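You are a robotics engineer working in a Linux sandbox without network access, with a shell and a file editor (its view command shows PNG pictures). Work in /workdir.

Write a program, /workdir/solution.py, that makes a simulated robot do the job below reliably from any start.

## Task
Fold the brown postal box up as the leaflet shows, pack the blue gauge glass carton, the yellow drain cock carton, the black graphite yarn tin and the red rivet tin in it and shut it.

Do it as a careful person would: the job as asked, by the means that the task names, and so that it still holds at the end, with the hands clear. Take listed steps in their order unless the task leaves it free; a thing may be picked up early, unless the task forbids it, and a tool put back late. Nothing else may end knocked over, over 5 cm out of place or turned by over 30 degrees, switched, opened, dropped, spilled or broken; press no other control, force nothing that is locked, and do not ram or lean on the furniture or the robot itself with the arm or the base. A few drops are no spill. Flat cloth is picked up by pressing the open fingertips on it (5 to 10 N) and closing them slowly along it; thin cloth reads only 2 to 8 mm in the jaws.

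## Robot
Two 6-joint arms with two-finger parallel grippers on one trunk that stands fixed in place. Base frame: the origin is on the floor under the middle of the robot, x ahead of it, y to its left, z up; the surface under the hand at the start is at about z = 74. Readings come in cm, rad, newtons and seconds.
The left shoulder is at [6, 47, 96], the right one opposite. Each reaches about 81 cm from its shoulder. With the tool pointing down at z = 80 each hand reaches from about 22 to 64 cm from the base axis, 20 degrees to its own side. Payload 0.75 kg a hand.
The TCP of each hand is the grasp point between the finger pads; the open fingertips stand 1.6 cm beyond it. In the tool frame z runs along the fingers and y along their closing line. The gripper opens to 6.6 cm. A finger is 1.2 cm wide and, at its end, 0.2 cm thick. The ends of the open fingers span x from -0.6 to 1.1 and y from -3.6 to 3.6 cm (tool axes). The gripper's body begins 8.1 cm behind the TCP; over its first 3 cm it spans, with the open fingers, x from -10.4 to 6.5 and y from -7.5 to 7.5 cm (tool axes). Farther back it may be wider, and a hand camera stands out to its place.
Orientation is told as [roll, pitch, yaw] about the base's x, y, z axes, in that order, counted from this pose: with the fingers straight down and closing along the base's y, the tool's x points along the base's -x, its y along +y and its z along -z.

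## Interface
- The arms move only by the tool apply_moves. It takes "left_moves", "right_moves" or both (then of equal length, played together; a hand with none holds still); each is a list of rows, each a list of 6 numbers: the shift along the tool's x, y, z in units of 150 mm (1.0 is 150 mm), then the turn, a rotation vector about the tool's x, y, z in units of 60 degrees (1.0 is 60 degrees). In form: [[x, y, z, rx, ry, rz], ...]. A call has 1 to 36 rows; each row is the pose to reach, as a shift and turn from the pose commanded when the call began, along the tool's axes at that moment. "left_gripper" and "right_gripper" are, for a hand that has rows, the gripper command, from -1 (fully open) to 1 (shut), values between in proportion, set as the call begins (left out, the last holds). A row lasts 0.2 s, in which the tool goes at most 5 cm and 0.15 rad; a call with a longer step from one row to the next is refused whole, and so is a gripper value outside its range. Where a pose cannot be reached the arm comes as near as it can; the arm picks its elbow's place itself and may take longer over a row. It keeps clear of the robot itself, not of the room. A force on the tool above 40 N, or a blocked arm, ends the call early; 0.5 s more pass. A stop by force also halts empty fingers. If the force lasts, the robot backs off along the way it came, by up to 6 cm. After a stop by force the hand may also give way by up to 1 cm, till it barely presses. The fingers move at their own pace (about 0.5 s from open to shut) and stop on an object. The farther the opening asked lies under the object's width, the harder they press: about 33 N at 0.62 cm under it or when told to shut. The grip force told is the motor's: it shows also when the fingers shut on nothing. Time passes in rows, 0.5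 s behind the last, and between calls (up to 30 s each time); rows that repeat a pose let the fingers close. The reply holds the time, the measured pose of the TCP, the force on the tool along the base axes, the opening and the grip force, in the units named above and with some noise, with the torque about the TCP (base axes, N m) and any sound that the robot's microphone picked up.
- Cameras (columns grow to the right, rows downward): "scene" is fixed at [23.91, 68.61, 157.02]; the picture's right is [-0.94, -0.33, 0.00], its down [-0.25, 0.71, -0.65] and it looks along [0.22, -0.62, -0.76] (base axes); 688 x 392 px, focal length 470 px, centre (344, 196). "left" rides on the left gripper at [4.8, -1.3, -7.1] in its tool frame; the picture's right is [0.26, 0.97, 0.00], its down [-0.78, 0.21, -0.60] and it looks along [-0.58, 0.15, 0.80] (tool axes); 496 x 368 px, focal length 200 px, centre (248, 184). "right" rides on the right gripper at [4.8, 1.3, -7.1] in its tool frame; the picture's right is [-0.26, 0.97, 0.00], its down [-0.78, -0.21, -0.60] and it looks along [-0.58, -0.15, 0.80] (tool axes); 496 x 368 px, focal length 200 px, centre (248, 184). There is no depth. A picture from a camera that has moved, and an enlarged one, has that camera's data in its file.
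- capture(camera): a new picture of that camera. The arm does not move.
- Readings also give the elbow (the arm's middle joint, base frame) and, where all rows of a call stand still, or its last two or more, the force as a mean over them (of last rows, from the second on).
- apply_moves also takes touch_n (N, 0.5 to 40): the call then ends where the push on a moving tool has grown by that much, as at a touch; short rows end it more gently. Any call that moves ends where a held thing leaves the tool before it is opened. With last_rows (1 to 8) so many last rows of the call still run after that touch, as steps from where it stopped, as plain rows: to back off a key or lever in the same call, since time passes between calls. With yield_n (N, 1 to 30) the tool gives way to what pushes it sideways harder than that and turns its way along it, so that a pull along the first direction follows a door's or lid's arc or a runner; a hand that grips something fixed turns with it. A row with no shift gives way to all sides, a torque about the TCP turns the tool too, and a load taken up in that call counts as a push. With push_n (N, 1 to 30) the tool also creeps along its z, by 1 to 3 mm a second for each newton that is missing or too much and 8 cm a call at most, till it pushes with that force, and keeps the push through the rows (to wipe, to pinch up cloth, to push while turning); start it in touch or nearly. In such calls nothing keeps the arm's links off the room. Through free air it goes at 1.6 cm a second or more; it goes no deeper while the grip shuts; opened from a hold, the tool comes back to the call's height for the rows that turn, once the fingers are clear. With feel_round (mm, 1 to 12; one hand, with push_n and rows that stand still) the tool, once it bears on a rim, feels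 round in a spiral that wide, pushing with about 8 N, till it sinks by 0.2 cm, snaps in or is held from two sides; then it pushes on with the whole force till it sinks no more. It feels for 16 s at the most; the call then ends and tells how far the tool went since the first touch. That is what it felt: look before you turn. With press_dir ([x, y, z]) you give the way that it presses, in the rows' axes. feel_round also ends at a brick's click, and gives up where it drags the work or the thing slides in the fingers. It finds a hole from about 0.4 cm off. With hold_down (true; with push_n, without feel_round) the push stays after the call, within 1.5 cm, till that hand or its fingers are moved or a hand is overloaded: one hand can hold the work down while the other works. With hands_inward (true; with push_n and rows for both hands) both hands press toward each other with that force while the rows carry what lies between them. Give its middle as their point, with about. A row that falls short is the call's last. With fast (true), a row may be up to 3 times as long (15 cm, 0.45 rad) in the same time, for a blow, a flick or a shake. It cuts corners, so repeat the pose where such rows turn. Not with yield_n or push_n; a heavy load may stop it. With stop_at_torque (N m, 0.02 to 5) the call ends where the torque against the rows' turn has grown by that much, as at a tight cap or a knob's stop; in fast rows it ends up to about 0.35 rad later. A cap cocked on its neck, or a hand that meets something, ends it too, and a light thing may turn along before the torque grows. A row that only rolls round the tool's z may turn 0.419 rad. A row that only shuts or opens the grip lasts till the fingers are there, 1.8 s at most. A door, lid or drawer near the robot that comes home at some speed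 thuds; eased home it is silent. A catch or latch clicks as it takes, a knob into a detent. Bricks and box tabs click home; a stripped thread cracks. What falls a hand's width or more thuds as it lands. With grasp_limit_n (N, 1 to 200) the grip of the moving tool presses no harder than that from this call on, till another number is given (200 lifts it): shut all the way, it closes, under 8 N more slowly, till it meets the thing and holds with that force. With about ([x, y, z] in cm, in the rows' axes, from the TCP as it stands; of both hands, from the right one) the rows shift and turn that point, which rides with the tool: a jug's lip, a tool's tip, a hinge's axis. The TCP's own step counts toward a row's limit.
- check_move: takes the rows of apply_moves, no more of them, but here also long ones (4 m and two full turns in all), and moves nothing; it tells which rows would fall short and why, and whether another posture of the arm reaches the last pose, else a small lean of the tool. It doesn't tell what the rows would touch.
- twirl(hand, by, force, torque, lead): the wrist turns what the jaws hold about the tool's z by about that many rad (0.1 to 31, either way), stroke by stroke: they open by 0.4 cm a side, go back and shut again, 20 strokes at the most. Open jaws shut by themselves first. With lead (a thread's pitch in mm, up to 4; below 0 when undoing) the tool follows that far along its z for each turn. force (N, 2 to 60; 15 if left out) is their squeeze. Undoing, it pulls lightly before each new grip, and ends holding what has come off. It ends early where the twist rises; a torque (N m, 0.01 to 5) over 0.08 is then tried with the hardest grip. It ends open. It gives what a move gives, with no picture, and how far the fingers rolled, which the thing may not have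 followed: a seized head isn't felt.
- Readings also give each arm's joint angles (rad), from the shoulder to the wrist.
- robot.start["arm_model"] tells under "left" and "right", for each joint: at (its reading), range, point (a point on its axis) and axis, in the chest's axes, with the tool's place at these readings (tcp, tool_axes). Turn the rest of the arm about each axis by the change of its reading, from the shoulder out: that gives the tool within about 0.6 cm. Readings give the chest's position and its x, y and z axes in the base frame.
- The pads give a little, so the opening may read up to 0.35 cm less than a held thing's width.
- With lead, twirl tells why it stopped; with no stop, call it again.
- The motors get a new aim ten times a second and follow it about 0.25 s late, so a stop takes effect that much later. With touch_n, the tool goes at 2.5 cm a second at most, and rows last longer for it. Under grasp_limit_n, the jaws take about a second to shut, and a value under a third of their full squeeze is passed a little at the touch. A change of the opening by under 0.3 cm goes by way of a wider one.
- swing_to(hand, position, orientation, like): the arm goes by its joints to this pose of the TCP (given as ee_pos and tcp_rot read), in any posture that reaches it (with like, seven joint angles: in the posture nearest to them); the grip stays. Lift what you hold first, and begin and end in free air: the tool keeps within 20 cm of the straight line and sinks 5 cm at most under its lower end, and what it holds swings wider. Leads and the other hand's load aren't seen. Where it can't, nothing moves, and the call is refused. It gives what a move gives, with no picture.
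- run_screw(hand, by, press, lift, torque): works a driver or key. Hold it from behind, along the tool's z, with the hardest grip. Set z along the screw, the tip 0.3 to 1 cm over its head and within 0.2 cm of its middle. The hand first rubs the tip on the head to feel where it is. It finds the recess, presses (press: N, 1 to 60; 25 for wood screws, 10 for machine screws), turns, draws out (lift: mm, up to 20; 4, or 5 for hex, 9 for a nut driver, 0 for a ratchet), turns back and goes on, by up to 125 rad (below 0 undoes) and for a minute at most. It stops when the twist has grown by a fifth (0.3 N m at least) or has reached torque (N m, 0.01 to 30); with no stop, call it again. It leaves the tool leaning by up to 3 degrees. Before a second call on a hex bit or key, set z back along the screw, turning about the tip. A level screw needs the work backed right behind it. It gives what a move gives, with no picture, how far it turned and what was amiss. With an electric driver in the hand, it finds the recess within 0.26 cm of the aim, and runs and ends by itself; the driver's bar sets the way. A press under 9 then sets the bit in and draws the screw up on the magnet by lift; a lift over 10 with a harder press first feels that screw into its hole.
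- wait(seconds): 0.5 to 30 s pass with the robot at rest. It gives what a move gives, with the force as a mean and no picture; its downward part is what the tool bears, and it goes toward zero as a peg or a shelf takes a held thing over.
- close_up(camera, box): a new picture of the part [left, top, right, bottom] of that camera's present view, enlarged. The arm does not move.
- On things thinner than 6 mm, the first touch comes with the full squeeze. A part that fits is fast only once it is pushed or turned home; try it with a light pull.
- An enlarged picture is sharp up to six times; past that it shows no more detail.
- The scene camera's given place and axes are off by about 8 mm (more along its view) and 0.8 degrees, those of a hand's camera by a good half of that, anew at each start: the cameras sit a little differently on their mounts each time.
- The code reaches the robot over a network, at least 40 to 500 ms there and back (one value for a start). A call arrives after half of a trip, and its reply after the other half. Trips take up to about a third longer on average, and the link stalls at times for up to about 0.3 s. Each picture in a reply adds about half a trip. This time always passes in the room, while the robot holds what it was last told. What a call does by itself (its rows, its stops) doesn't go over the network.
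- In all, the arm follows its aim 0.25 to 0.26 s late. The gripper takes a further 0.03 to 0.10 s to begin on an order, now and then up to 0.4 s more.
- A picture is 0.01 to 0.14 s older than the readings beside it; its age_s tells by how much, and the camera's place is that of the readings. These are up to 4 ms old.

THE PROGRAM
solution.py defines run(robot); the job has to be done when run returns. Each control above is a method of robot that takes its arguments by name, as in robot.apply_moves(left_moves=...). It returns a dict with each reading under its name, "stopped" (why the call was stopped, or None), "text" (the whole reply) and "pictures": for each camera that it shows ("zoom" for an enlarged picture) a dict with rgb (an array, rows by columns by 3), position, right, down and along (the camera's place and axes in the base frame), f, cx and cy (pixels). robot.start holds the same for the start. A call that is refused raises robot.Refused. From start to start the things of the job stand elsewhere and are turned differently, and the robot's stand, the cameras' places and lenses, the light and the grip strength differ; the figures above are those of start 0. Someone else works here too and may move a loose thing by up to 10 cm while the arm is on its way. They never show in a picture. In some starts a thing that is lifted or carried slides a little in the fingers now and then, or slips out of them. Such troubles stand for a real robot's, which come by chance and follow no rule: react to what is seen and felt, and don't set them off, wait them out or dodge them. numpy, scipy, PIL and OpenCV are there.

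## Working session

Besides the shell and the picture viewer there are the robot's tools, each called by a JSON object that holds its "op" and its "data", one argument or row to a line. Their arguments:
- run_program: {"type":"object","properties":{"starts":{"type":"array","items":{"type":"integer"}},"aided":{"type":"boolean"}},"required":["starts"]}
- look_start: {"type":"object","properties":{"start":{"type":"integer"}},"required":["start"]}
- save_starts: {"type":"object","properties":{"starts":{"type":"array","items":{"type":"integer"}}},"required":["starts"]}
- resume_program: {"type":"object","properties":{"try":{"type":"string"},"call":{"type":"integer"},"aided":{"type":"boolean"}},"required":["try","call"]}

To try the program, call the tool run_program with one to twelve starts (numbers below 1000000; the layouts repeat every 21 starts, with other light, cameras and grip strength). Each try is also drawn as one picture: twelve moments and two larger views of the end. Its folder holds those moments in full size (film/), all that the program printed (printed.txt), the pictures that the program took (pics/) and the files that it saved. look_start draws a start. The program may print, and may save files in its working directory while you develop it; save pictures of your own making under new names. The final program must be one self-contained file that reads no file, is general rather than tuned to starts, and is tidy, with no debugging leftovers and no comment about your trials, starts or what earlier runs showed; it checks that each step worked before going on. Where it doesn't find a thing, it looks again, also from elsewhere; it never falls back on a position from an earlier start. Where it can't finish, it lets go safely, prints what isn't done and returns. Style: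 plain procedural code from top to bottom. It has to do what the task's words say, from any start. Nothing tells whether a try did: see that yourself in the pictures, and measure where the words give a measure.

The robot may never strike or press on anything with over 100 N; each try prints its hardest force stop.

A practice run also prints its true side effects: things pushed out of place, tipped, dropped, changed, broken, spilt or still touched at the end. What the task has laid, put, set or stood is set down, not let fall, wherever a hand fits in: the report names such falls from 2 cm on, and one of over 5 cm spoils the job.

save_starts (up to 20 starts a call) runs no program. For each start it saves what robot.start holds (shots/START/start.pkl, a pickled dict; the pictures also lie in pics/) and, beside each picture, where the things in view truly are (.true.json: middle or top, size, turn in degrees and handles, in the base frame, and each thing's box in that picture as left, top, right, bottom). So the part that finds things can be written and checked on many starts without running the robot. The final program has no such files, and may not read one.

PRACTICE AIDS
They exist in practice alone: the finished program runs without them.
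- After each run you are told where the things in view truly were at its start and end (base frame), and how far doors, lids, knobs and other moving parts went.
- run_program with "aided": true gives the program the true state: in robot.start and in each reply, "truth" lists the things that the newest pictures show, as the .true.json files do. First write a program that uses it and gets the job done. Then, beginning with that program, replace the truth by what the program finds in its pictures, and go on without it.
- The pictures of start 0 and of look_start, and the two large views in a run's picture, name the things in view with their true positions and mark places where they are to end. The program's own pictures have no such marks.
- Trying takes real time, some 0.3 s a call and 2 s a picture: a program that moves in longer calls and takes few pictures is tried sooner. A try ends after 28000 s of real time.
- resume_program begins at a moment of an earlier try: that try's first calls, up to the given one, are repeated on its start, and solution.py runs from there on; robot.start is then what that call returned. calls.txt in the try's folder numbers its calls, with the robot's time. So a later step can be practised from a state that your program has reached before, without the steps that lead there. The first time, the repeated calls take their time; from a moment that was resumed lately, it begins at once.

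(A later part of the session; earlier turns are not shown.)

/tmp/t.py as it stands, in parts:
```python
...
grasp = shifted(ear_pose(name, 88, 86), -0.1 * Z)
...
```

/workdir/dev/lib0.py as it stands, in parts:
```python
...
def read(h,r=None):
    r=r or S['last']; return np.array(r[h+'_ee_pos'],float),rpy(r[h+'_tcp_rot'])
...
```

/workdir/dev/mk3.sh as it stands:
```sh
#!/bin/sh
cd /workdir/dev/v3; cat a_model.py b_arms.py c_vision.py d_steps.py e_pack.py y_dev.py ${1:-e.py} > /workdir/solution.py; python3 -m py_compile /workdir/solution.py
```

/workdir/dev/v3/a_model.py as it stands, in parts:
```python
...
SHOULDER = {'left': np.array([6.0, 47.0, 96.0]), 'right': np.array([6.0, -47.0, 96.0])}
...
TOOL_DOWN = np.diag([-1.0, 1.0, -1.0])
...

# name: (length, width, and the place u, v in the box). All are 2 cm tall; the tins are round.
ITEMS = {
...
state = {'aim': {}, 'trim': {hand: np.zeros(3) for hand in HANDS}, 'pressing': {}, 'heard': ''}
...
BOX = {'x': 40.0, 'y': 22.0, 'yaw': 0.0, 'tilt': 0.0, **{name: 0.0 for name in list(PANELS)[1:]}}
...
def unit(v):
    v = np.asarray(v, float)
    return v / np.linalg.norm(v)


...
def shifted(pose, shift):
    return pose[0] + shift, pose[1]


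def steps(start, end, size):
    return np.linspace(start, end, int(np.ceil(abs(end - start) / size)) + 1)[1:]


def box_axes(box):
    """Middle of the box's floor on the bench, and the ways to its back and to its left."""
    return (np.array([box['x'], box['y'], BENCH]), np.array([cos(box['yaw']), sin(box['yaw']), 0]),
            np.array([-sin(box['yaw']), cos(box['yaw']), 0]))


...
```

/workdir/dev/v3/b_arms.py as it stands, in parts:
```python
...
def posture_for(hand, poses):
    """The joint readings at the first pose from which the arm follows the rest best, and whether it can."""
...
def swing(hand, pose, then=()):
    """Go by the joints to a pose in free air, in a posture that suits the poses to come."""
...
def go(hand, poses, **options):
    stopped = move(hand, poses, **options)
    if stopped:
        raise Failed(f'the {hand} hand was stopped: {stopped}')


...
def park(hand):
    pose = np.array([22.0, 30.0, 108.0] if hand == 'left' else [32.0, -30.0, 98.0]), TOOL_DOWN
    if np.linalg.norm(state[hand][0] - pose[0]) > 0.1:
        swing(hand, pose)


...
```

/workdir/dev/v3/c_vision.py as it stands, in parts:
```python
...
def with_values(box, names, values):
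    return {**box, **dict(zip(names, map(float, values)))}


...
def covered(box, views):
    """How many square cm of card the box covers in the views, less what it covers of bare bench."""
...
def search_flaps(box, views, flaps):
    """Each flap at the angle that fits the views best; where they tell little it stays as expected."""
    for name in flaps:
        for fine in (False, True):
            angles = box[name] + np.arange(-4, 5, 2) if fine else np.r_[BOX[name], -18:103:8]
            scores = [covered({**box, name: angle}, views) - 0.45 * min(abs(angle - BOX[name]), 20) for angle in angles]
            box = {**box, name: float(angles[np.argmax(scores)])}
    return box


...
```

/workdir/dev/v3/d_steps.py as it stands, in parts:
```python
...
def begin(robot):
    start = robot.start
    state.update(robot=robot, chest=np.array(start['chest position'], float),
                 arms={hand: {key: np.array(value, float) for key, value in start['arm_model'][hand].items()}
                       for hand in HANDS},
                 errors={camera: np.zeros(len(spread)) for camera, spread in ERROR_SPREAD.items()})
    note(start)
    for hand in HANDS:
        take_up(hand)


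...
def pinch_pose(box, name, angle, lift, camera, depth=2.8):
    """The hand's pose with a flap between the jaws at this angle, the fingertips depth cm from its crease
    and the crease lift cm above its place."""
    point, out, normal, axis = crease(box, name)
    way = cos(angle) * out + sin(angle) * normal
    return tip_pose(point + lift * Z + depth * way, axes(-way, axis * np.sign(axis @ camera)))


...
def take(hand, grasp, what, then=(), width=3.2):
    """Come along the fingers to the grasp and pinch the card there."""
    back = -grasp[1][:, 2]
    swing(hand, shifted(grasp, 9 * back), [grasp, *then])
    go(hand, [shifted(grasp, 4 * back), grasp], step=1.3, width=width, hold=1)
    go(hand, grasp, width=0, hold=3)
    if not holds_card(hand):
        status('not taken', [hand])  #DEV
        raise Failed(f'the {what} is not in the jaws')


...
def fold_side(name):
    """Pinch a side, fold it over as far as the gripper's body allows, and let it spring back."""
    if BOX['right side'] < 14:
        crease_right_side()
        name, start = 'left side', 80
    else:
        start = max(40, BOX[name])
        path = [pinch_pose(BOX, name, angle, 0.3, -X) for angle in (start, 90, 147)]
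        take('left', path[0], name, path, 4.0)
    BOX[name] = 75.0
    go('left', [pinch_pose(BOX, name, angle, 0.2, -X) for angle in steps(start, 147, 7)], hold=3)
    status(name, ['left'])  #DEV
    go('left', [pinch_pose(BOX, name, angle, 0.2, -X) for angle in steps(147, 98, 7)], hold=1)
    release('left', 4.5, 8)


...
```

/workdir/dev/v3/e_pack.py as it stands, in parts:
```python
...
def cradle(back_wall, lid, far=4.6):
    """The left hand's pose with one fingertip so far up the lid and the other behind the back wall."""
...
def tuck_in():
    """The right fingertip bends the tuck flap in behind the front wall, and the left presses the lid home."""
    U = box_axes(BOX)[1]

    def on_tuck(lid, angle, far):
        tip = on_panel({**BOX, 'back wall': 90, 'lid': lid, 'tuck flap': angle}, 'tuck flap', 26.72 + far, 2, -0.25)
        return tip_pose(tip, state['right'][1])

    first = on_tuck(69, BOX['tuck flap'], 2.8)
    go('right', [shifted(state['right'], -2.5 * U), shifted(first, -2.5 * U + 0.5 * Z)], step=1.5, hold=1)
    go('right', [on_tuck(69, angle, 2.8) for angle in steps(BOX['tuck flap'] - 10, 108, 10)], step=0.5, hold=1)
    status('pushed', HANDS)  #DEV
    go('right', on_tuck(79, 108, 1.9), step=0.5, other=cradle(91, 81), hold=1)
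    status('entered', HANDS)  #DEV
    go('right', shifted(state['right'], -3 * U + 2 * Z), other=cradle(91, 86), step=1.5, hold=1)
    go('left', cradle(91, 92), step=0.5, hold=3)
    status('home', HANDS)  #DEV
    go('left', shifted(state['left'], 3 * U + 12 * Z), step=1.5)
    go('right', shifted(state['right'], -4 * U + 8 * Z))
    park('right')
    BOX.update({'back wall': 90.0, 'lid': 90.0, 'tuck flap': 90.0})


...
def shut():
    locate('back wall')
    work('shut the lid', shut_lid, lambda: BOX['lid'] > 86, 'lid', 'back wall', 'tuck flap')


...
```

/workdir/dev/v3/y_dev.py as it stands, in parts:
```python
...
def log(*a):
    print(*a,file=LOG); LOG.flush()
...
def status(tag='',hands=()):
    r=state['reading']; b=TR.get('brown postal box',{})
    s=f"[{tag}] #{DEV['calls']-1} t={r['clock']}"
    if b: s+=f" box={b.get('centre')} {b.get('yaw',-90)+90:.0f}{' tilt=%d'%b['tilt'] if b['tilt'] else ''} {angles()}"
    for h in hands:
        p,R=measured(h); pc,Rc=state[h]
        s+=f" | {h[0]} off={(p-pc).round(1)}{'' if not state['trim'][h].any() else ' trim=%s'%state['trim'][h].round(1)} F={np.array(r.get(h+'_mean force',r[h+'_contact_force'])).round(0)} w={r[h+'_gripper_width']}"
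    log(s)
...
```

```bash
cd /workdir/dev/v3; python3 - <<'E'
def sub(f,*pairs):
    s=open(f).read()
    for a,b in pairs:
        assert s.count(a)==1,(f,a,s.count(a))
        s=s.replace(a,b)
    open(f,'w').write(s)
open('/workdir/dev/sub.py','w').write('''def sub(f,*pairs):
    f='/workdir/dev/v3/'+f; s=open(f).read()
    for a,b in pairs:
        assert s.count(a)==1,(f,a,s.count(a))
        s=s.replace(a,b)
    open(f,'w').write(s)
def between(f,a,b,new):
    f='/workdir/dev/v3/'+f; s=open(f).read(); i=s.index(a); j=s.index(b,i)
    open(f,'w').write(s[:i]+new+s[j:])
''')
sub('d_steps.py',
("""    back = -grasp[1][:, 2]
    swing(hand, shifted(grasp, 9 * back), [grasp, *then])
    go(hand, [shifted(grasp, 4 * back), grasp], step=1.3, width=width, hold=1)
""","""    near, far = (shifted(grasp, -distance * grasp[1][:, 2]) for distance in (4, 9))
    if not posture_for(hand, [far])[1]:
        far = shifted(near, 5 * Z + 2 * unit(SHOULDER[hand] - near[0]))
    swing(hand, far, [grasp, *then])
    go(hand, [near, grasp], step=1.3, width=width, hold=1)
"""),
("""        start = max(40, BOX[name])
        path = [pinch_pose(BOX, name, angle, 0.3, -X) for angle in (start, 90, 147)]
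        take('left', path[0], name, path, 4.0)
    BOX[name] = 75.0
    go('left', [pinch_pose(BOX, name, angle, 0.2, -X) for angle in steps(start, 147, 7)], hold=3)
    status(name, ['left'])  #DEV
    go('left', [pinch_pose(BOX, name, angle, 0.2, -X) for angle in steps(147, 98, 7)], hold=1)
""","""        start = max(40, BOX[name])
        take('left', pinch(start), name, [pinch(90), pinch(147)], 4.0)
    BOX[name] = 75.0
    go('left', [pinch(angle) for angle in steps(start, 147, 7)], hold=3)
    status(name, ['left'])  #DEV
    go('left', [pinch(angle) for angle in steps(147, 98, 7)], hold=1)
"""),
("""and let it spring back.\"\"\"
""","""and let it spring back.\"\"\"
    def pinch(angle):
        return shifted(pinch_pose(BOX, name, angle, 0.2, -X), -4 * box_axes(BOX)[1] * (name == 'right side'))

"""))
sub('b_arms.py',
("""    pose = np.array([22.0, 30.0, 108.0] if hand == 'left' else [32.0, -30.0, 98.0]), TOOL_DOWN
""","""    \"\"\"Take a hand out of the way of the work and of the scene camera.\"\"\"
    x, y, _ = state['robot'].start['pictures']['scene']['position']
    right = [20.0, -24.0, 108.0] if x > 12 and y < 0 else [32.0, -30.0, 98.0]
    pose = np.array([22.0, 30.0, 108.0] if hand == 'left' else right), TOOL_DOWN
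"""))
sub('b_arms.py',("state['robot'].start['pictures']['scene']['position']","state['scene place']"))
sub('d_steps.py',("    state.update(robot=robot, chest","    state['scene place'] = start['pictures']['scene']['position']\n    state.update(robot=robot, chest"))
sub('c_vision.py',("""stays as expected.\"\"\"
""","""stays as expected.\"\"\"
    if 'lid' in flaps:
        guesses = [with_values(box, ('back wall', 'lid', 'tuck flap'), angles) for angles in LID_STANDS]
        box = max(guesses, key=lambda guess: covered(guess, views))
"""))
sub('a_model.py',("# name: (length, width","# The back wall, lid and tuck flap: shut, or sprung back from part of the way there.\nLID_STANDS = (90, 90, 90), (46, 37, 62), (42, 15, 62), (32, 0, 62)\n\n# name: (length, width"))
sub('e_pack.py',
("first = on_tuck(69, BOX['tuck flap'], 2.8)","first = on_tuck(67, BOX['tuck flap'], 2.0)"),
("[on_tuck(69, angle, 2.8) for","[on_tuck(67, angle, 2.0) for"),
("other=cradle(91, 81), hold=1)","other=cradle(91, 87), hold=2)"),
("other=cradle(91, 86), step=1.5","other=cradle(91, 90), step=1.5"),
("'lid', 'back wall', 'tuck flap')","'lid', 'back wall')"),
("BOX['lid'] > 86","BOX['lid'] > 80 and BOX['back wall'] > 80"))
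E
sh ../mk3.sh
```

```text
(no output)
```

{"op": "run_program", "data": {
  "starts": [11,23,4,10],
  "aided": true
}}

```text
start 11: the program ran to its end; ended at 900 s after 463 calls; force stops 0; side effects: none; picture: runs/091_start11/film.png
truly, at the start (base frame, cm): brown postal box middle [34.5, 17.5, 74.1], turned -56.0 degrees; blue gauge glass carton middle [42.0, -7.9, 76.0], turned -88.0 degrees; brown postal box inside top [34.7, 17.5, 74.3], turned -56.0 degrees; yellow drain cock carton middle [30.3, -8.0, 76.0], turned -88.0 degrees; black graphite yarn tin middle [42.4, -17.1, 75.9], turned -88.0 degrees; red rivet tin middle [30.7, -17.2, 75.9], turned -88.0 degrees; brown postal box front wall middle [26.2, 11.8, 74.1], turned to -0.0 degrees (shut 90.0, open 0.0); brown postal box right side middle [41.5, 7.0, 74.1], turned to 0.0 degrees (shut 90.0, open 0.0); brown postal box wall top middle [23.9, 10.3, 74.1], turned to -0.0 degrees (shut 90.0, open 0.0); brown postal box right front ear middle [33.1, 1.3, 74.1], turned to -0.0 degrees (shut 90.0, open 0.0); brown postal box inner wall middle [21.7, 8.8, 74.1], turned to -0.0 degrees (shut 90.0, open 0.0); brown postal box back wall middle [42.9, 23.1, 74.1], turned to -0.0 degrees (shut 90.0, open 0.0); brown postal box right back ear middle [49.8, 12.7, 74.1], turned to 0.0 degrees (shut 90.0, open 0.0); brown postal box left side middle [27.5, 27.9, 74.1], turned to 0.0 degrees (shut 90.0, open 0.0); brown postal box left front ear middle [19.0, 22.1, 74.1], turned to -0.0 degrees (shut 90.0, open 0.0); order board middle [36.0, -11.9, 74.5], turned -88.0 degrees
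truly, at the end (base frame, cm): brown postal box middle [39.4, 15.4, 74.1], turned -2.0 degrees; brown postal box inside top [39.4, 15.6, 74.3], turned -2.0 degrees; order board middle [35.9, -12.0, 74.5], turned -88.0 degrees; brown postal box left back ear middle [32.2, 23.0, 76.6], turned to 90.3 degrees (shut 90.0, open 0.0); brown postal box left lid wing middle [29.6, 16.2, 76.8], turned to 87.8 degrees (shut 90.0, open 0.0); brown postal box left side middle [29.2, 15.8, 76.6], turned to 89.5 degrees (shut 90.0, open 0.0); brown postal box back wall middle [39.6, 23.1, 76.6], turned to 88.1 degrees (shut 90.0, open 0.0); brown postal box lid middle [39.4, 16.1, 78.7], turned to 94.0 degrees (shut 90.0, open 0.0); brown postal box left front ear middle [31.9, 8.3, 76.6], turned to 89.6 degrees (shut 90.0, open 0.0); brown postal box wall top middle [39.1, 8.1, 78.9], turned to 90.8 degrees (shut 90.0, open 0.0); brown postal box lid flap middle [39.1, 8.9, 76.5], turned to 85.8 degrees (shut 90.0, open 0.0); brown postal box inner wall middle [39.1, 8.4, 76.6], turned to 88.4 degrees (shut 90.0, open 0.0); brown postal box front wall middle [39.1, 7.7, 76.6], turned to 89.4 degrees (shut 90.0, open 0.0); brown postal box right lid wing middle [49.1, 15.5, 76.9], turned to 87.8 degrees (shut 90.0, open 0.0); brown postal box right side middle [49.5, 15.0, 76.6], turned to 89.5 degrees (shut 90.0, open 0.0); red club t-shirt middle [49.9, -63.9, 74.2], its own corners (two of the hem, then the upper outer ends) [[26.3, -85.2, 74.2], [21.9, -49.0, 74.3], [59.2, -35.1, 74.3], [65.8, -89.6, 74.3]], the middle of its top edge [72.1, -61.2, 74.2], 100% lying open
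truly, parts that move: brown postal box front wall turns from 90 (shut) to 0 (open) degrees: -0 at the start, -6.6 to 91.3 on the way, 89.4 at the end; brown postal box right side turns from 90 (shut) to 0 (open) degrees: 0 at the start, -1.3 to 141.2 on the way, 89.5 at the end; brown postal box wall top turns from 90 (shut) to 0 (open) degrees: -0 at the start, -0.5 to 97.5 on the way, 90.8 at the end; brown postal box right front ear turns from 90 (shut) to 0 (open) degrees: -0 at the start, -8.5 to 159.1 on the way, 89.6 at the end; brown postal box inner wall turns from 90 (shut) to 0 (open) degrees: -0 at the start, -0.1 to 110.4 on the way, 88.4 at the end; brown postal box back wall turns from 90 (shut) to 0 (open) degrees: -0 at the start, -1.8 to 90.6 on the way, 88.1 at the end; brown postal box right back ear turns from 90 (shut) to 0 (open) degrees: 0 at the start, -8.5 to 155.9 on the way, 90.3 at the end; brown postal box left side turns from 90 (shut) to 0 (open) degrees: 0 at the start, -0.1 to 142.3 on the way, 89.5 at the end
Trying again to pack the red rivet tin: the right hand was stopped: stopped in row 13 (right hand): the held thing left the tool; the commanded pose is now the measured one

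start 23: the program ran to its end; ended at 850 s after 424 calls; force stops 7, the hardest at 44 N; side effects: none; picture: runs/091_start23/film.png
truly, at the start (base frame, cm): brown postal box middle [43.5, 25.7, 74.1], turned -75.0 degrees; blue gauge glass carton middle [44.3, -0.8, 76.0], turned -92.0 degrees; brown postal box inside top [43.7, 25.7, 74.3], turned -75.0 degrees; yellow drain cock carton middle [32.6, 0.0, 76.0], turned -92.0 degrees; black graphite yarn tin middle [44.0, -10.0, 75.9], turned -92.0 degrees; red rivet tin middle [32.3, -9.2, 75.9], turned -92.0 degrees; brown postal box left side middle [40.2, 37.8, 74.1], turned to 0.0 degrees (shut 90.0, open 0.0); order board middle [38.0, -4.4, 74.5], turned -92.0 degrees; brown postal box left back ear middle [49.9, 40.5, 74.1], turned to 0.0 degrees (shut 90.0, open 0.0); brown postal box back wall middle [53.3, 28.4, 74.1], turned to -0.0 degrees (shut 90.0, open 0.0); brown postal box front wall middle [33.8, 23.0, 74.1], turned to -0.0 degrees (shut 90.0, open 0.0); brown postal box left front ear middle [30.3, 35.1, 74.1], turned to -0.0 degrees (shut 90.0, open 0.0); brown postal box wall top middle [31.2, 22.3, 74.1], turned to -0.0 degrees (shut 90.0, open 0.0); brown postal box inner wall middle [28.6, 21.6, 74.1], turned to -0.0 degrees (shut 90.0, open 0.0); brown postal box right front ear middle [37.0, 10.9, 74.1], turned to -0.0 degrees (shut 90.0, open 0.0); brown postal box right side middle [46.9, 13.6, 74.1], turned to 0.0 degrees (shut 90.0, open 0.0)
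truly, at the end (base frame, cm): brown postal box middle [38.5, 14.9, 74.1], turned -1.0 degrees; blue gauge glass carton middle [44.3, -0.9, 76.0], turned -92.0 degrees; yellow drain cock carton middle [32.6, 0.0, 76.0], turned -92.0 degrees; black graphite yarn tin middle [44.0, -10.0, 75.9], turned -92.0 degrees; red rivet tin middle [32.3, -9.2, 75.9], turned -92.0 degrees; brown postal box left back ear middle [30.5, 22.2, 77.1], turned to 91.6 degrees (shut 90.0, open 0.0); brown postal box left lid wing middle [27.1, 35.0, 74.2], turned to 0.1 degrees (shut 90.0, open 0.0); brown postal box left side middle [27.8, 15.0, 76.5], turned to 76.6 degrees (shut 90.0, open 0.0); brown postal box lid middle [38.7, 34.6, 74.1], turned to -0.0 degrees (shut 90.0, open 0.0); brown postal box back wall middle [38.6, 25.0, 74.1], turned to 0.0 degrees (shut 90.0, open 0.0); brown postal box left front ear middle [30.5, 7.5, 77.2], turned to 85.9 degrees (shut 90.0, open 0.0); brown postal box lid flap middle [38.8, 43.7, 74.2], turned to 0.0 degrees (shut 90.0, open 0.0); brown postal box right back ear middle [46.6, 22.2, 77.1], turned to 90.1 degrees (shut 90.0, open 0.0); brown postal box inner wall middle [38.4, 6.5, 79.9], turned to 35.2 degrees (shut 90.0, open 0.0); brown postal box wall top middle [38.4, 4.4, 78.3], turned to 57.4 degrees (shut 90.0, open 0.0); order board middle [38.0, -4.4, 74.5], turned -92.0 degrees
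truly, parts that move: brown postal box left side turns from 90 (shut) to 0 (open) degrees: 0 at the start, -0.1 to 141.2 on the way, 76.6 at the end; brown postal box left back ear turns from 90 (shut) to 0 (open) degrees: 0 at the start, -8.9 to 157.8 on the way, 91.6 at the end; brown postal box back wall turns from 90 (shut) to 0 (open) degrees: -0 at the start, -2.4 to 10.6 on the way, 0 at the end; brown postal box front wall turns from 90 (shut) to 0 (open) degrees: -0 at the start, -0 to 91.4 on the way, 52 at the end; brown postal box left front ear turns from 90 (shut) to 0 (open) degrees: -0 at the start, -8.9 to 158.2 on the way, 85.9 at the end; brown postal box wall top turns from 90 (shut) to 0 (open) degrees: -0 at the start, -0 to 98.3 on the way, 57.4 at the end; brown postal box inner wall turns from 90 (shut) to 0 (open) degrees: -0 at the start, -0 to 62.6 on the way, 35.2 at the end; brown postal box right front ear turns from 90 (shut) to 0 (open) degrees: -0 at the start, -8.3 to 158.4 on the way, 86 at the end
Trying again to fold the front wall: the right hand was stopped: stopped in row 9 (right hand): the force on the tool passed its limit at 40 N (the readings are from after the stop); the commanded pose is now the measured one
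Trying again to fold the front wall: the right hand was stopped: stopped in row 9 (right hand): the force on the tool passed its limit at 40 N (the readings are from after the stop); the commanded pose is now the measured one
Trying again to fold the front wall: the right hand was stopped: stopped in row 9 (right hand): the force on the tool passed its limit at 40 N (the readings are from after the stop); the commanded pose is now the measured one
Trying again to fold the front wall: the right hand was stopped: stopped in row 9 (right hand): the force on the tool passed its limit at 40 N (the readings are from after the stop); the commanded pose is now the measured one
Stopped: could not fold the front wall. Not done: fold the box, pack the four things, shut the box.

start 4: the program ran to its end; ended at 233 s after 159 calls; force stops 0; side effects: none; picture: runs/091_start4/film.png
truly, at the start (base frame, cm): brown postal box middle [35.3, 18.3, 74.1], turned -125.0 degrees; blue gauge glass carton middle [42.8, -12.4, 76.0], turned -88.0 degrees; brown postal box inside top [35.5, 18.2, 74.3], turned -125.0 degrees; yellow drain cock carton middle [31.1, -12.4, 76.0], turned -88.0 degrees; black graphite yarn tin middle [43.1, -21.6, 75.9], turned -88.0 degrees; red rivet tin middle [31.4, -21.6, 75.9], turned -88.0 degrees; brown postal box right side middle [28.2, 8.0, 74.1], turned to 0.0 degrees (shut 90.0, open 0.0); brown postal box back wall middle [43.6, 12.6, 74.1], turned to -0.0 degrees (shut 90.0, open 0.0); brown postal box front wall middle [27.0, 24.0, 74.1], turned to -0.0 degrees (shut 90.0, open 0.0); brown postal box right back ear middle [36.4, 2.3, 74.1], turned to 0.0 degrees (shut 90.0, open 0.0); brown postal box right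 front ear middle [19.8, 13.8, 74.1], turned to -0.0 degrees (shut 90.0, open 0.0); brown postal box wall top middle [24.8, 25.6, 74.1], turned to -0.0 degrees (shut 90.0, open 0.0); order board middle [36.7, -16.4, 74.5], turned -88.0 degrees; brown postal box inner wall middle [22.6, 27.1, 74.1], turned to -0.0 degrees (shut 90.0, open 0.0); brown postal box left side middle [42.5, 28.6, 74.1], turned to 0.0 degrees (shut 90.0, open 0.0); brown postal box lid middle [51.5, 7.1, 74.1], turned to 0.0 degrees (shut 90.0, open 0.0)
truly, at the end (base frame, cm): brown postal box middle [35.5, 18.3, 74.2], turned -125.0 degrees; blue gauge glass carton middle [42.8, -12.4, 76.0], turned -88.0 degrees; brown postal box inside top [35.6, 18.2, 74.3], turned -125.0 degrees; yellow drain cock carton middle [31.1, -12.4, 76.0], turned -88.0 degrees; black graphite yarn tin middle [43.1, -21.6, 75.9], turned -88.0 degrees; red rivet tin middle [31.4, -21.6, 75.9], turned -88.0 degrees; order board middle [36.7, -16.4, 74.5], turned -88.0 degrees; brown postal box inner wall middle [22.7, 27.1, 74.2], turned to -0.0 degrees (shut 90.0, open 0.0); brown postal box wall top middle [24.9, 25.6, 74.2], turned to -0.0 degrees (shut 90.0, open 0.0); brown postal box front wall middle [27.2, 24.0, 74.2], turned to 0.0 degrees (shut 90.0, open 0.0); brown postal box left front ear middle [34.2, 34.5, 74.2], turned to 0.0 degrees (shut 90.0, open 0.0); brown postal box right front ear middle [19.9, 13.8, 74.2], turned to 0.4 degrees (shut 90.0, open 0.0); brown postal box right lid wing middle [45.4, -2.5, 74.2], turned to 0.0 degrees (shut 90.0, open 0.0); brown postal box left side middle [42.6, 28.7, 74.2], turned to -0.0 degrees (shut 90.0, open 0.0); brown postal box right back ear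 middle [36.6, 2.3, 74.2], turned to 0.7 degrees (shut 90.0, open 0.0); brown postal box right side middle [28.4, 8.0, 74.2], turned to -0.0 degrees (shut 90.0, open 0.0)
truly, parts that move: brown postal box right side turns from 90 (shut) to 0 (open) degrees: 0 at the start, -0.1 to 0 on the way, -0 at the end; brown postal box back wall turns from 90 (shut) to 0 (open) degrees: -0 at the start, -0 to -0 on the way, -0 at the end; brown postal box front wall turns from 90 (shut) to 0 (open) degrees: -0 at the start, -0 to -0 on the way, 0 at the end; brown postal box right back ear turns from 90 (shut) to 0 (open) degrees: 0 at the start, 0 to 0.7 on the way, 0.7 at the end; brown postal box right front ear turns from 90 (shut) to 0 (open) degrees: -0 at the start, -0 to 0.4 on the way, 0.4 at the end; brown postal box wall top turns from 90 (shut) to 0 (open) degrees: -0 at the start, -0 to -0 on the way, -0 at the end; brown postal box inner wall turns from 90 (shut) to 0 (open) degrees: -0 at the start, -0 to -0 on the way, -0 at the end; brown postal box left side turns from 90 (shut) to 0 (open) degrees: 0 at the start, 0 to 0 on the way, -0 at the end
Trying again to lift the left side: the left side has not come up
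Trying again to lift the left side: it found no way there; nothing moved
Trying again to lift the left side: the left side has not come up
Trying again to lift the left side: it found no way there; nothing moved
Stopped: could not lift the left side. Not done: fold the box, pack the four things, shut the box.

start 10: the program ran to its end; ended at 864 s after 444 calls; force stops 0; side effects: none; picture: runs/091_start10/film.png
truly, at the start (base frame, cm): brown postal box middle [42.6, 28.2, 74.1], turned -63.0 degrees; blue gauge glass carton middle [43.2, -1.3, 76.0], turned -82.0 degrees; brown postal box inside top [42.8, 28.2, 74.3], turned -63.0 degrees; yellow drain cock carton middle [31.6, -2.5, 76.0], turned -82.0 degrees; black graphite yarn tin middle [44.5, -10.4, 75.9], turned -82.0 degrees; red rivet tin middle [32.9, -11.6, 75.9], turned -82.0 degrees; order board middle [37.6, -5.9, 74.5], turned -82.0 degrees; brown postal box front wall middle [33.6, 23.6, 74.1], turned to -0.0 degrees (shut 90.0, open 0.0); brown postal box wall top middle [31.2, 22.3, 74.1], turned to -0.0 degrees (shut 90.0, open 0.0); brown postal box inner wall middle [28.8, 21.1, 74.1], turned to -0.0 degrees (shut 90.0, open 0.0); brown postal box right front ear middle [39.2, 12.3, 74.1], turned to -0.0 degrees (shut 90.0, open 0.0); brown postal box right side middle [48.3, 17.0, 74.1], turned to 0.0 degrees (shut 90.0, open 0.0); brown postal box left front ear middle [27.8, 34.7, 74.1], turned to -0.0 degrees (shut 90.0, open 0.0); brown postal box left side middle [36.9, 39.4, 74.1], turned to 0.0 degrees (shut 90.0, open 0.0); brown postal box back wall middle [51.6, 32.7, 74.1], turned to -0.0 degrees (shut 90.0, open 0.0); brown postal box right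 back ear middle [57.2, 21.5, 74.1], turned to 0.0 degrees (shut 90.0, open 0.0)
truly, at the end (base frame, cm): brown postal box middle [39.1, 14.4, 74.1], turned -3.0 degrees; brown postal box inside top [39.1, 14.6, 74.3], turned -3.0 degrees; brown postal box left back ear middle [32.0, 22.1, 76.6], turned to 89.5 degrees (shut 90.0, open 0.0); order board middle [37.7, -6.0, 74.5], turned -82.0 degrees; brown postal box left lid wing middle [29.3, 15.4, 76.8], turned to 87.8 degrees (shut 90.0, open 0.0); brown postal box left side middle [28.9, 14.9, 76.6], turned to 89.6 degrees (shut 90.0, open 0.0); brown postal box back wall middle [39.5, 22.1, 76.6], turned to 88.3 degrees (shut 90.0, open 0.0); brown postal box lid middle [39.1, 15.0, 78.6], turned to 94.3 degrees (shut 90.0, open 0.0); brown postal box left front ear middle [31.4, 7.5, 76.6], turned to 89.6 degrees (shut 90.0, open 0.0); red club t-shirt middle [54.9, -53.9, 74.2], its own corners (two of the hem, then the upper outer ends) [[31.4, -75.1, 74.2], [26.9, -38.9, 74.3], [64.2, -25.1, 74.3], [70.8, -79.6, 74.3]], the middle of its top edge [77.1, -51.1, 74.2], 100% lying open; brown postal box wall top middle [38.7, 7.0, 79.0], turned to 89.9 degrees (shut 90.0, open 0.0); brown postal box lid flap middle [38.7, 7.9, 76.3], turned to 85.5 degrees (shut 90.0, open 0.0); brown postal box inner wall middle [38.7, 7.4, 76.6], turned to 89.3 degrees (shut 90.0, open 0.0); brown postal box front wall middle [38.7, 6.7, 76.6], turned to 89.4 degrees (shut 90.0, open 0.0); brown postal box right lid wing middle [48.9, 14.3, 76.8], turned to 87.8 degrees (shut 90.0, open 0.0); brown postal box right side middle [49.2, 13.8, 76.6], turned to 89.6 degrees (shut 90.0, open 0.0)
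truly, parts that move: brown postal box front wall turns from 90 (shut) to 0 (open) degrees: -0 at the start, -0 to 91.3 on the way, 89.4 at the end; brown postal box wall top turns from 90 (shut) to 0 (open) degrees: -0 at the start, -0.1 to 96.7 on the way, 89.9 at the end; brown postal box inner wall turns from 90 (shut) to 0 (open) degrees: -0 at the start, -0 to 110.5 on the way, 89.3 at the end; brown postal box right front ear turns from 90 (shut) to 0 (open) degrees: -0 at the start, -9.7 to 156 on the way, 89.6 at the end; brown postal box right side turns from 90 (shut) to 0 (open) degrees: 0 at the start, -0.1 to 141.9 on the way, 89.6 at the end; brown postal box left front ear turns from 90 (shut) to 0 (open) degrees: -0 at the start, -9.5 to 155.7 on the way, 89.6 at the end; brown postal box left side turns from 90 (shut) to 0 (open) degrees: 0 at the start, -0.1 to 141.6 on the way, 89.6 at the end; brown postal box back wall turns from 90 (shut) to 0 (open) degrees: -0 at the start, -1.8 to 90.6 on the way, 88.3 at the end
```

```bash
cd /workdir; cut -c1-150 runs/091_start4/log.txt | head -24; echo; cat > dev/brief.sh <<'E'
#!/bin/sh
# brief.sh run from to : log part without the constant angles
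awk -v a="$2" -v b="${3:-zzzz}" '$0~a{p=1} $0~b&&p{exit} p' /workdir/runs/$1/log.txt | sed -E 's/ (lbe|rbe|ls|rs|llw|rlw)=[0-9]+//g; s/trim=\[[^]]*\] //g; s/\. +/ /g; s/\.\]/]/g; s/\[ +/[/g; s/ +/ /g'
E
sh dev/brief.sh 091_start23 "fold the front wall" | sed -E 's/\| l off[^|]*//' | cut -c1-170 | head -52
```

```text
calibrated 34.8 18.1 -34.8  [156, 116, 113, 111, 103, 109, 123, 108, 129, 154, 152, 133, 92, 135, 117, 156]
--- lift the left side t=57.0
  prising 0 0
[hold] #52 t=67.7 box=[35.9, 19.0, 74.1] -35  | r off=[-0.2  0.5  0.2] F=[-2. -2. 18.] w=0.0
   seen#18 35.4 18.9 -35.7 245/2 err=-0.5,-0.1,-0.4 ls=0/0
[poke v=13.78 z=0.72] #61 t=81.1 box=[35.9, 19.1, 74.1] -35  | l off=[-0.2 -0.6  0.2] F=[12.  0. -8.] w=6.61
[lifted] #62 t=84.7 box=[35.9, 19.1, 74.1] -35  | l off=[-0.2 -0.2 -0.1] F=[12.  1. -8.] w=6.61
   seen#20 35.4 19.0 -35.7 247/2 err=-0.5,-0.1,-0.4 ls=0/-0
[poke v=14.77 z=0.68] #72 t=101.1 box=[35.9, 19.1, 74.1] -35  | l off=[0.3 0.2 0.2] F=[15.  2. -8.] w=6.57
[lifted] #73 t=104.7 box=[35.9, 19.1, 74.2] -35  | l off=[-0.7 -0.9 -0.1] F=[12. -1. -8.] w=6.57
   seen#22 35.5 19.0 -35.8 247/2 err=-0.4,-0.1,-0.5 ls=2/-0
[poke v=13.77 z=0.71] #83 t=121.2 box=[35.9, 19.1, 74.1] -35  | l off=[-0.1 -0.8  0.3] F=[14.  2. -8.] w=6.59
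[lifted] #84 t=124.8 box=[35.9, 19.1, 74.2] -35  | l off=[-0.3 -0.1 -0.1] F=[13. -0. -8.] w=6.59
   seen#24 35.5 19.1 -35.8 244/1 err=-0.5,-0.1,-0.5 ls=2/-0
FAILED the left side has not come up
  !! short right [-0.69 -1.21 -2.82] 0deg goal [27.56  7.11 89.96] #91
   seen#26 35.0 18.2 -34.9 256/2 err=-0.4,-0.1,0.0 ls=2/-0
--- lift the left side t=140.6
  prising 0 0
FAILED it found no way there; nothing moved
   seen#28 34.9 18.2 -34.9 256/3 err=-0.5,-0.1,0.0 ls=2/-0
--- lift the left side t=146.1
  prising 0 0
[hold] #106 t=153.2 box=[35.9, 19.1, 74.1] -35  | r off=[-0.1  0.5  0.1] F=[-1. -2. 18.] w=0.0

--- fold the front wall t=425.4
[carried] #203 t=435.8 box=[41.5, 24.0, 74.3] 90 tilt=1 lfe=85 fw=17 
[up] #207 t=445.4 box=[41.8, 24.2, 74.3] 91 tilt=1 lfe=85 rfe=85 fw=38 wt=6 iw=5 | r off=[0.6 -0.6 -0.5] F=[10 13 -6] w=0.0
[dragged] #209 t=450.7 box=[42.1, 16.0, 74.2] 93 lfe=85 rfe=85 fw=70 wt=9 iw=8 | r off=[1 -0.6 0.5] F=[4 3 -2] w=5.76
[held] #211 t=454.9 box=[38.4, 15.0, 74.1] 91 lfe=89 rfe=87 fw=82 wt=6 iw=6 | r off=[0.5 -0.4 -0.3] F=[10 15 -4] w=5.81
 seen#44 37.7 15.1 91.1 0 err=-0.7,0.1,0.3 
[bent] #214 t=458.8 box=[38.4, 15.0, 74.1] 91 lfe=110 rfe=98 fw=91 wt=34 iw=12 | r off=[0.2 -0 0 ] F=[3 4 4] w=5.74
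[over] #215 t=461.1 box=[38.4, 15.0, 74.1] 91 lfe=110 rfe=108 fw=91 wt=68 iw=12 | r off=[0.3 0.2 0.7] F=[-6 -14 7] w=5.79
[down 4.0] #216 t=462.6 box=[38.4, 15.0, 74.1] 91 lfe=91 rfe=107 fw=91 wt=84 iw=12 | r off=[0.2 0.2 0.8] F=[-9 -18 7] w=4.84
[down 3.3] #217 t=463.8 box=[38.4, 15.0, 74.1] 91 lfe=90 rfe=106 fw=90 wt=88 iw=12 | r off=[0.2 0.6 1.2] F=[-5 -11 8] w=4.33
 !! short right [0.28 0.69 1.88] 2deg goal [32.25 8.44 77.65] #218
[down 2.4] #218 t=465.2 box=[38.4, 15.0, 74.1] 91 lfe=94 rfe=106 fw=91 wt=88 iw=14 | r off=[0.3 0.7 1.9] F=[-9 -22 16] w=4.59
 !! short right [0.28 1.11 2.94] 3deg goal [32.26 8.06 76.54] #219
[down 1.2] #219 t=466.7 box=[38.4, 15.1, 74.1] 91 lfe=94 rfe=105 fw=91 wt=87 iw=16 | r off=[0.3 1.1 2.9] F=[1 4 24] w=4.51
 !! short right [0.97 0.38 2.64] 2deg goal [32.26 7.67 76.49] #220
[squeezed] #220 t=468.5 box=[38.8, 15.6, 74.1] 93 lfe=91 rfe=91 fw=90 wt=97 iw=60 | r off=[1 0.4 2.6] F=[-2 -8 22] w=1.41
 !! short right [0.72 1.07 2.93] 3deg goal [32.26 7.6 76.15] #221
 !! short left [-0.52 1.63 -1.98] 2deg goal [27.55 17.75 80.08] #221
[astride -7.0 12] #221 t=471.2 box=[38.1, 16.8, 74.8] 96 tilt=5 lfe=90 rfe=90 fw=90 wt=98 iw=59 | r off=[0.7 1.1 2.9] F=[2 3 23] w=1.5
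 !! short right [1.02 1.02 3.08] 4deg goal [32.27 7.5 75.94] #222
 !! short left [-0.01 3.06 -2.56] 4deg goal [27.58 16.12 82.3 ] #222
[astride -7.1 25] #222 t=473.8 box=[38.6, 16.9, 75.9] 95 tilt=14 lfe=90 rfe=90 fw=90 wt=98 iw=59 | r off=[1 1 3.1] F=[-2 -10 22] w=1.64
 !! short right [1.02 1.07 2.96] 5deg goal [32.27 7.24 76.17] #223
 !! short left [0.07 2.91 -2.42] 4deg goal [27.58 16.12 82.3 ] #223
[astride -7.3 25] #223 t=475.7 box=[38.6, 16.7, 76.0] 95 tilt=14 lfe=90 rfe=90 fw=89 wt=98 iw=59 | r off=[1 1.1 3 ] F=[-6 -22 18] w=1.64
 !! short right [0.76 0.9 2.48] 2deg goal [32.27 7.36 76.62] #224
 !! short left [-0.42 1.37 -1.6 ] 3deg goal [27.55 17.75 80.08] #224
[astride -7.2 12] #224 t=478.4 box=[38.2, 16.5, 75.1] 96 tilt=7 lfe=90 rfe=90 fw=89 wt=96 iw=63 | r off=[0.8 0.9 2.5] F=[-5 -15 14] w=1.5
[seated] #225 t=480.6 box=[38.2, 16.5, 75.1] 96 tilt=7 lfe=90 rfe=90 fw=89 wt=96 iw=63 | r off=[0.7 0.9 2.5] F=[1 -1 15] w=1.51
[seated] #226 t=482.9 box=[38.2, 16.5, 75.1] 96 tilt=7 lfe=90 rfe=90 fw=89 wt=96 iw=62 | r off=[0.7 0.9 2.5] F=[-4 -12 14] w=1.52
[seated] #227 t=485.1 box=[38.2, 16.5, 75.1] 96 tilt=7 lfe=90 rfe=90 fw=89 wt=96 iw=62 | r off=[0.7 0.9 2.5] F=[-3 -9 15] w=1.52
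 !! short right [0.53 1.07 2.48] 3deg goal [32.27 7.36 76.62] #228
[held] #232 t=495.0 box=[37.7, 14.6, 74.1] 89 lfe=87 rfe=86 fw=52 wt=57 iw=35 | r off=[-0 0.1 0.2] F=[-2 -5 -0] w=2.48
 seen#46 38.0 14.6 91.8 0 err=0.3,-0.0,2.6 
[pressed] #238 t=504.6 box=[37.8, 14.6, 74.1] 90 lfe=92 rfe=102 fw=48 wt=76 iw=44 | r off=[-0.1 0.3 -0.2] F=[4 9 18] w=0.0
 !! short right [-0.37 -1.21 -2.99] 0deg goal [32.71 7.4 93.01] #239
 !! STOP right #242 stopped in row 9 (right hand): the force on the tool passed its limit at 40 N (the readings are from
FAILED the right hand was stopped: stopped in row 9 (right hand): the force on the tool passed its limit at 40 N (the readings are from after the stop); the commanded pos
 seen#48 37.3 15.5 91.8 105/9 err=-0.9,-0.0,-0.3 fw=80/51/77/77
--- fold the front wall t=531.1
[carried] #259 t=542.5 box=[41.8, 23.7, 74.3] 89 tilt=1 lfe=86 fw=51 wt=57 iw=35 
[up] #263 t=551.9 box=[41.7, 23.9, 74.2] 89 lfe=86 rfe=86 fw=51 wt=57 iw=35 | r off=[0.1 -0 0.1] F=[14 21 -4] w=0.0
[dragged] #265 t=557.1 box=[41.9, 15.0, 74.2] 90 lfe=86 rfe=86 fw=51 wt=57 iw=35 | r off=[-0.1 -0.2 -0.3] F=[13 21 -4] w=5.77
[held] #267 t=561.3 box=[38.2, 14.8, 74.1] 90 lfe=88 rfe=86 fw=51 wt=57 iw=35 | r off=[-0 -0.2 -0.2] F=[11 18 -4] w=5.77
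 seen#50 37.4 14.9 89.9 0 err=-0.8,0.1,-0.1 
[bent] #270 t=565.1 box=[38.2, 14.8, 74.1] 90 lfe=88 rfe=86 fw=51 wt=57 iw=35 | r off=[0.2 0 0.2] F=[-11 -19 1] w=5.77
[over] #271 t=567.4 box=[38.2, 14.8, 74.1] 90 lfe=88 rfe=101 fw=53 wt=80 iw=36 | r off=[-0 0.4 1.2] F=[-7 -13 13] w=5.78
 !! short right [-0 0.98 2.41] 2deg goal [32.13 8.37 78.91] #272
[down 4.0] #272 t=568.9 box=[38.3, 14.8, 74.1] 90 lfe=89 rfe=144 fw=72 wt=83 iw=28 | r off=[-0 1 2.4] F=[-10 -18 19] w=4.92
 !! short right [-0.01 1.3 2.83] 3deg goal [32.02 8.21 78.44] #273
[down 3.3] #273 t=570.1 box=[38.3, 14.8, 74.1] 90 lfe=89 rfe=145 fw=76 wt=82 iw=25 | r off=[-0 1.3 2.8] F=[-10 -19 20] w=4.28
 !! short right [-0.06 1.48 3.57] 3deg goal [31.8 8.33 77.65] #274
```

```bash
cd /workdir; sh dev/brief.sh 091_start11 "^--- red" | sed -E 's/ (fw|wt|iw|bw|tf|lfe|rfe)=[0-9]+//g' | cut -c1-170 | head -24; for r in 11 10; do sh dev/brief.sh 091_start$r "^--- shut" | cut -c1-150;  sh dev/brief.sh 091_start$r "^.down 2.4" "^--- raise" | sed -E 's/\| l off[^|]*//' | grep -v short | cut -c1-130; done; grep -h "^\[poke" runs/091_start1[01]/log.txt runs/091_start23/log.txt | cut -c1-24; grep -h "^---\|FAILED" runs/091_start23/log.txt | head -12
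```

```text
--- red rivet tin t=732.9
 item#76 red right 0.80 [30.2 -17.2 75 ] 90 err=[-0.5 0 0.1] -2
 item#77 red right 0.86 [30.2 -17.2 75 ] 90 err=[-0.5 0 0.1] -2
[picked red rivet tin] #378 t=748.2 box=[38.9, 15.8, 74.1] 89 | r off=[0 -0.1 0.1] F=[-1 -1 4] w=4.09
 !! STOP right #379 stopped in row 13 (right hand): the held thing left the tool; the commanded pose is now the measured
FAILED the right hand was stopped: stopped in row 13 (right hand): the held thing left the tool; the commanded pose is now the measured one
 item#78 red scene 0.64 [30.1 -10.4 75 ] 90 err=[-0.6 0.2 0.1] -42
 seen#80 38.3 15.9 88.6 265/2 err=-0.6,0.1,-0.4/31
 item#81 red left 0.80 [29.9 -10.6 75 ] 90 err=[-0.8 0 0.1] -42
 item#82 red left 0.81 [29.9 -10.6 75 ] 90 err=[-0.8 0 0.1] -42
[picked red rivet tin] #396 t=775.1 box=[38.9, 15.8, 74.1] 89 | l off=[0.1 0.1 -0.3] F=[3 -6 5] w=4.01
[put red rivet tin] #399 t=783.1 box=[38.9, 15.8, 74.1] 89 | l off=[-0.2 0.2 -0 ] F=[-1 1 6] w=4.01
 item#83 red left 0.78 [38.6 19.1 74.3] 90 err=[-0.6 -0.1 0.1] -18
--- black graphite yarn tin t=787.4
 item#84 black right 0.76 [41.9 -17.1 75 ] 90 err=[-0.5 0 0.1] -2
 item#85 black right 0.83 [41.9 -17.1 75 ] 90 err=[-0.5 0 0.1] -2
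[picked black graphite yarn tin] #411 t=802.6 box=[39.2, 15.7, 74.1] 89 | r off=[-0.1 -0.1 -0.2] F=[-2 -1 4] w=4.55
[put black graphite yarn tin] #414 t=809.4 box=[39.2, 15.7, 74.1] 89 | r off=[0.1 0 -0.1] F=[0 -0 5] w=4.55
 item#86 black right 0.45 [30 -8.1 75 ] 90 err=[-0.3 -0 0.1] -76
 seen#88 38.6 15.8 88.4 263/1 err=-0.6,0.1,-0.6/31
 item#89 black left 0.62 [29.5 -8.2 75 ] 90 err=[-0.8 -0.1 0.1] -76
 item#90 black left 0.64 [29.5 -8.1 75 ] 90 err=[-0.8 -0 0.1] -76
[picked black graphite yarn tin] #430 t=832.8 box=[39.2, 15.7, 74.1] 89 | l off=[-0.2 0 -0.3] F=[1 -1 4] w=4.55
[put black graphite yarn tin] #433 t=840.4 box=[39.2, 15.7, 74.1] 89 | l off=[0.1 -0.1 0 ] F=[-2 2 6] w=4.49
--- shut the lid t=848.9
[lowered] #446 t=868.2 box=[39.4, 15.8, 74.1] 88 lfe=90 rfe=90 fw=89 wt=91 iw=88 bw=90 lid=67 tf=62 | l off=[0.3 0.6 0 ] F=[-1 4 -3] w=4.6 | r off=[0.
[pushed] #448 t=873.8 box=[39.6, 15.6, 74.1] 89 lfe=90 fw=89 wt=91 iw=88 bw=87 lid=70 tf=106 | l off=[0.5 0.5 0.1] F=[2 4 -4] w=4.67 | r off=[0.3 -0.1
[entered] #449 t=876.2 box=[39.6, 15.6, 74.1] 89 lfe=90 rfe=90 fw=89 wt=91 iw=88 bw=88 lid=83 tf=101 | l off=[0.5 0.3 0.6] F=[-9 7 5] w=4.62 | r off=[
[home] #451 t=879.4 box=[39.4, 15.4, 74.1] 88 lfe=90 rfe=90 fw=89 wt=91 iw=88 bw=87 lid=92 tf=87 | l off=[0.3 0 0.3] F=[-6 5 5] w=4.63 | r off=[0.1 -0
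[lid pressed] #457 t=892.3 box=[39.4, 15.4, 74.1] 88 lfe=90 rfe=90 fw=89 wt=91 iw=88 lid=94 tf=86 | l off=[-0 -0 0] F=[-3 3 6] w=0.01
 seen#95 38.7 15.4 88.1 192/2 err=-0.7,0.0,0.1 lid=90/94 bw=90/88
end 899.4 real=802
[down 2.4] #218 t=446.3 box=[38.6, 15.4, 74.1] 92 lfe=94 rfe=101 fw=91 wt=89 iw=21 | r off=[0.3 0.8 1.2] F=[-3 -8 15] w=4.74
[down 1.2] #219 t=448.2 box=[38.7, 15.5, 74.1] 93 lfe=92 rfe=90 fw=90 wt=98 iw=42 | r off=[0.2 0.7 0.4] F=[-2 -7 7] w=4.03
[squeezed] #220 t=450.0 box=[38.8, 15.7, 74.1] 94 lfe=90 rfe=90 fw=89 wt=96 iw=64 | r off=[0.5 0.6 0.2] F=[4 7 5] w=2.23
[astride -7.0 12] #221 t=452.6 box=[38.2, 16.1, 74.9] 95 tilt=6 lfe=90 rfe=90 fw=89 wt=95 iw=65 | r off=[-0.1 0.9 0.6] F=[1 3 9] w
[astride -7.1 25] #222 t=455.2 box=[38.3, 15.9, 76.2] 95 tilt=15 lfe=91 rfe=91 fw=91 wt=88 iw=72 | r off=[0 0.9 0.9] F=[-7 -19 11]
[astride -7.3 25] #223 t=457.4 box=[38.5, 16.1, 76.2] 96 tilt=15 lfe=90 rfe=90 fw=90 wt=70 iw=110 | r off=[0.4 0.5 0.7] F=[3 5 6] 
[astride -7.2 12] #224 t=460.1 box=[38.3, 15.9, 75.2] 94 tilt=7 lfe=90 rfe=90 fw=90 wt=70 iw=110 | r off=[0 0.3 0.3] F=[0 -0 -0] w
 text ['heard: click, click']
[seated] #225 t=462.2 box=[38.3, 16.1, 75.2] 94 tilt=8 lfe=90 rfe=90 fw=90 wt=80 iw=100 | r off=[0.1 0.5 -0.1] F=[3 7 10] w=0.87
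[held] #230 t=469.7 box=[37.9, 14.8, 74.1] 90 lfe=90 rfe=90 fw=90 wt=80 iw=99 | r off=[-0 0 0.1] F=[3 7 -0] w=2.47
 seen#46 37.3 14.8 90.5 0 err=-0.6,0.0,0.5 
[pressed] #236 t=478.4 box=[37.9, 14.8, 74.1] 90 lfe=91 rfe=91 fw=91 wt=80 iw=99 | r off=[-0.1 -0.1 -0.2] F=[1 1 19] w=0.01
 seen#48 37.4 14.9 91.5 287/0 err=-0.6,-0.1,0.4 fw=90/90/90/89
--- shut the lid t=813.7
[lowered] #427 t=832.9 box=[38.9, 14.6, 74.1] 86 lfe=90 rfe=90 fw=89 wt=90 iw=89 bw=91 lid=70 tf=61 | l off=[0.4 0.6 0.1] F=[0 4 -3] w=4.58 | r off=[0
[pushed] #429 t=838.4 box=[39.2, 14.6, 74.1] 87 lfe=90 rfe=90 fw=89 wt=90 iw=89 bw=85 lid=76 tf=91 | l off=[0.6 0.7 0.2] F=[1 4 -4] w=4.69 | r off=[0.
[entered] #430 t=840.8 box=[39.3, 14.7, 74.1] 87 lfe=90 rfe=90 fw=89 wt=90 iw=89 bw=89 lid=85 tf=94 | l off=[0.7 0.4 0.6] F=[-7 7 5] w=4.59 | r off=[0
[home] #432 t=843.9 box=[39.1, 14.3, 74.1] 87 lfe=90 fw=89 wt=90 iw=89 bw=88 lid=92 tf=88 | l off=[0.5 0.1 0.5] F=[-6 5 6] w=4.61 | r off=[-0.2 -0.2 -
[lid pressed] #438 t=856.7 box=[39.1, 14.4, 74.1] 87 lfe=90 rfe=90 fw=89 wt=90 iw=89 lid=93 tf=87 | l off=[-0.1 -0.1 0.2] F=[0 -1 9] w=0.0
 seen#91 38.9 15.0 86.8 132/2 err=-0.2,0.6,-0.2 lid=90/94 bw=90/88
end 863.7 real=793
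[down 2.4] #229 t=465.2 box=[38.1, 14.8, 74.1] 91 lfe=90 rfe=99 fw=88 wt=92 iw=18 | r off=[0.2 0.5 1.6] F=[-6 -15 13] w=4.65
[down 1.2] #230 t=467.1 box=[38.0, 14.6, 74.1] 90 lfe=90 rfe=90 fw=88 wt=97 iw=45 | r off=[-0.5 0.5 0.2] F=[-5 -10 4] w=4.04
[squeezed] #231 t=468.8 box=[38.1, 14.8, 74.1] 91 lfe=90 rfe=90 fw=89 wt=93 iw=67 | r off=[-0.2 0.3 0.1] F=[3 4 2] w=2.23
[astride -7.0 12] #232 t=471.4 box=[37.4, 15.5, 74.8] 93 tilt=4 lfe=90 rfe=90 fw=89 wt=92 iw=68 | r off=[-0.8 0.9 0.9] F=[-8 -18 6
[astride -7.1 25] #233 t=474.1 box=[37.7, 15.3, 76.0] 94 tilt=14 lfe=90 rfe=91 fw=90 wt=86 iw=75 bw=-2 | r off=[-0.3 0.7 1 ] F=[0 
[astride -7.3 25] #234 t=475.8 box=[37.9, 15.5, 76.0] 94 tilt=13 lfe=90 rfe=90 fw=90 wt=70 iw=110 bw=-2 | r off=[-0 0.4 0.8] F=[-2
[astride -7.2 12] #235 t=478.6 box=[37.5, 15.3, 75.1] 92 tilt=6 lfe=90 rfe=90 fw=90 wt=70 iw=110 bw=-2 | r off=[-0.7 0.3 0.3] F=[7
[seated] #236 t=480.7 box=[37.5, 15.3, 75.1] 92 tilt=7 lfe=90 rfe=90 fw=90 wt=74 iw=106 bw=-2 | r off=[-0.7 0.3 0.1] F=[4 13 6] w=
 text ['heard: click, click']
[seated] #237 t=482.9 box=[37.6, 15.4, 75.1] 92 tilt=7 lfe=90 rfe=90 fw=90 wt=80 iw=100 bw=-2 | r off=[-0.6 0.4 -0 ] F=[0 6 15] w=
[held] #242 t=490.4 box=[37.2, 14.4, 74.2] 89 lfe=90 rfe=90 fw=90 wt=80 iw=99 | r off=[0 -0 0.1] F=[-4 -9 -1] w=2.48
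 seen#48 37.0 14.9 89.7 0 err=-0.2,0.5,0.5 
[pressed] #248 t=499.3 box=[37.2, 14.4, 74.1] 89 lfe=91 rfe=91 fw=91 wt=80 iw=99 | r off=[-0 -0.2 -0.2] F=[-0 -2 19] w=0.0
 seen#50 37.2 15.0 90.7 227/0 err=-0.1,0.5,0.7 fw=88/90/90/76
[poke v=14.75 z=0.47] #6
[poke v=14.75 z=0.48] #7
[poke v=14.78 z=0.47] #8
[poke v=15.02 z=0.29] #6
[poke v=13.34 z=0.46] #7
[poke v=14.99 z=0.24] #6
[poke v=13.28 z=0.37] #7
--- lift the left side t=69.8
--- fold the left side t=169.2
--- fold the right side t=223.7
--- fold the left front ear t=250.5
--- fold the right front ear t=276.3
--- fold the left back ear t=301.9
--- fold the right back ear t=339.3
--- turn the box t=378.8
--- crease the front wall t=401.1
--- fold the front wall t=425.4
FAILED the right hand was stopped: stopped in row 9 (right hand): the force on the tool passed its limit at 40 N (the readings are from after the stop); the commanded pose is now the measured one
--- fold the front wall t=531.1
```

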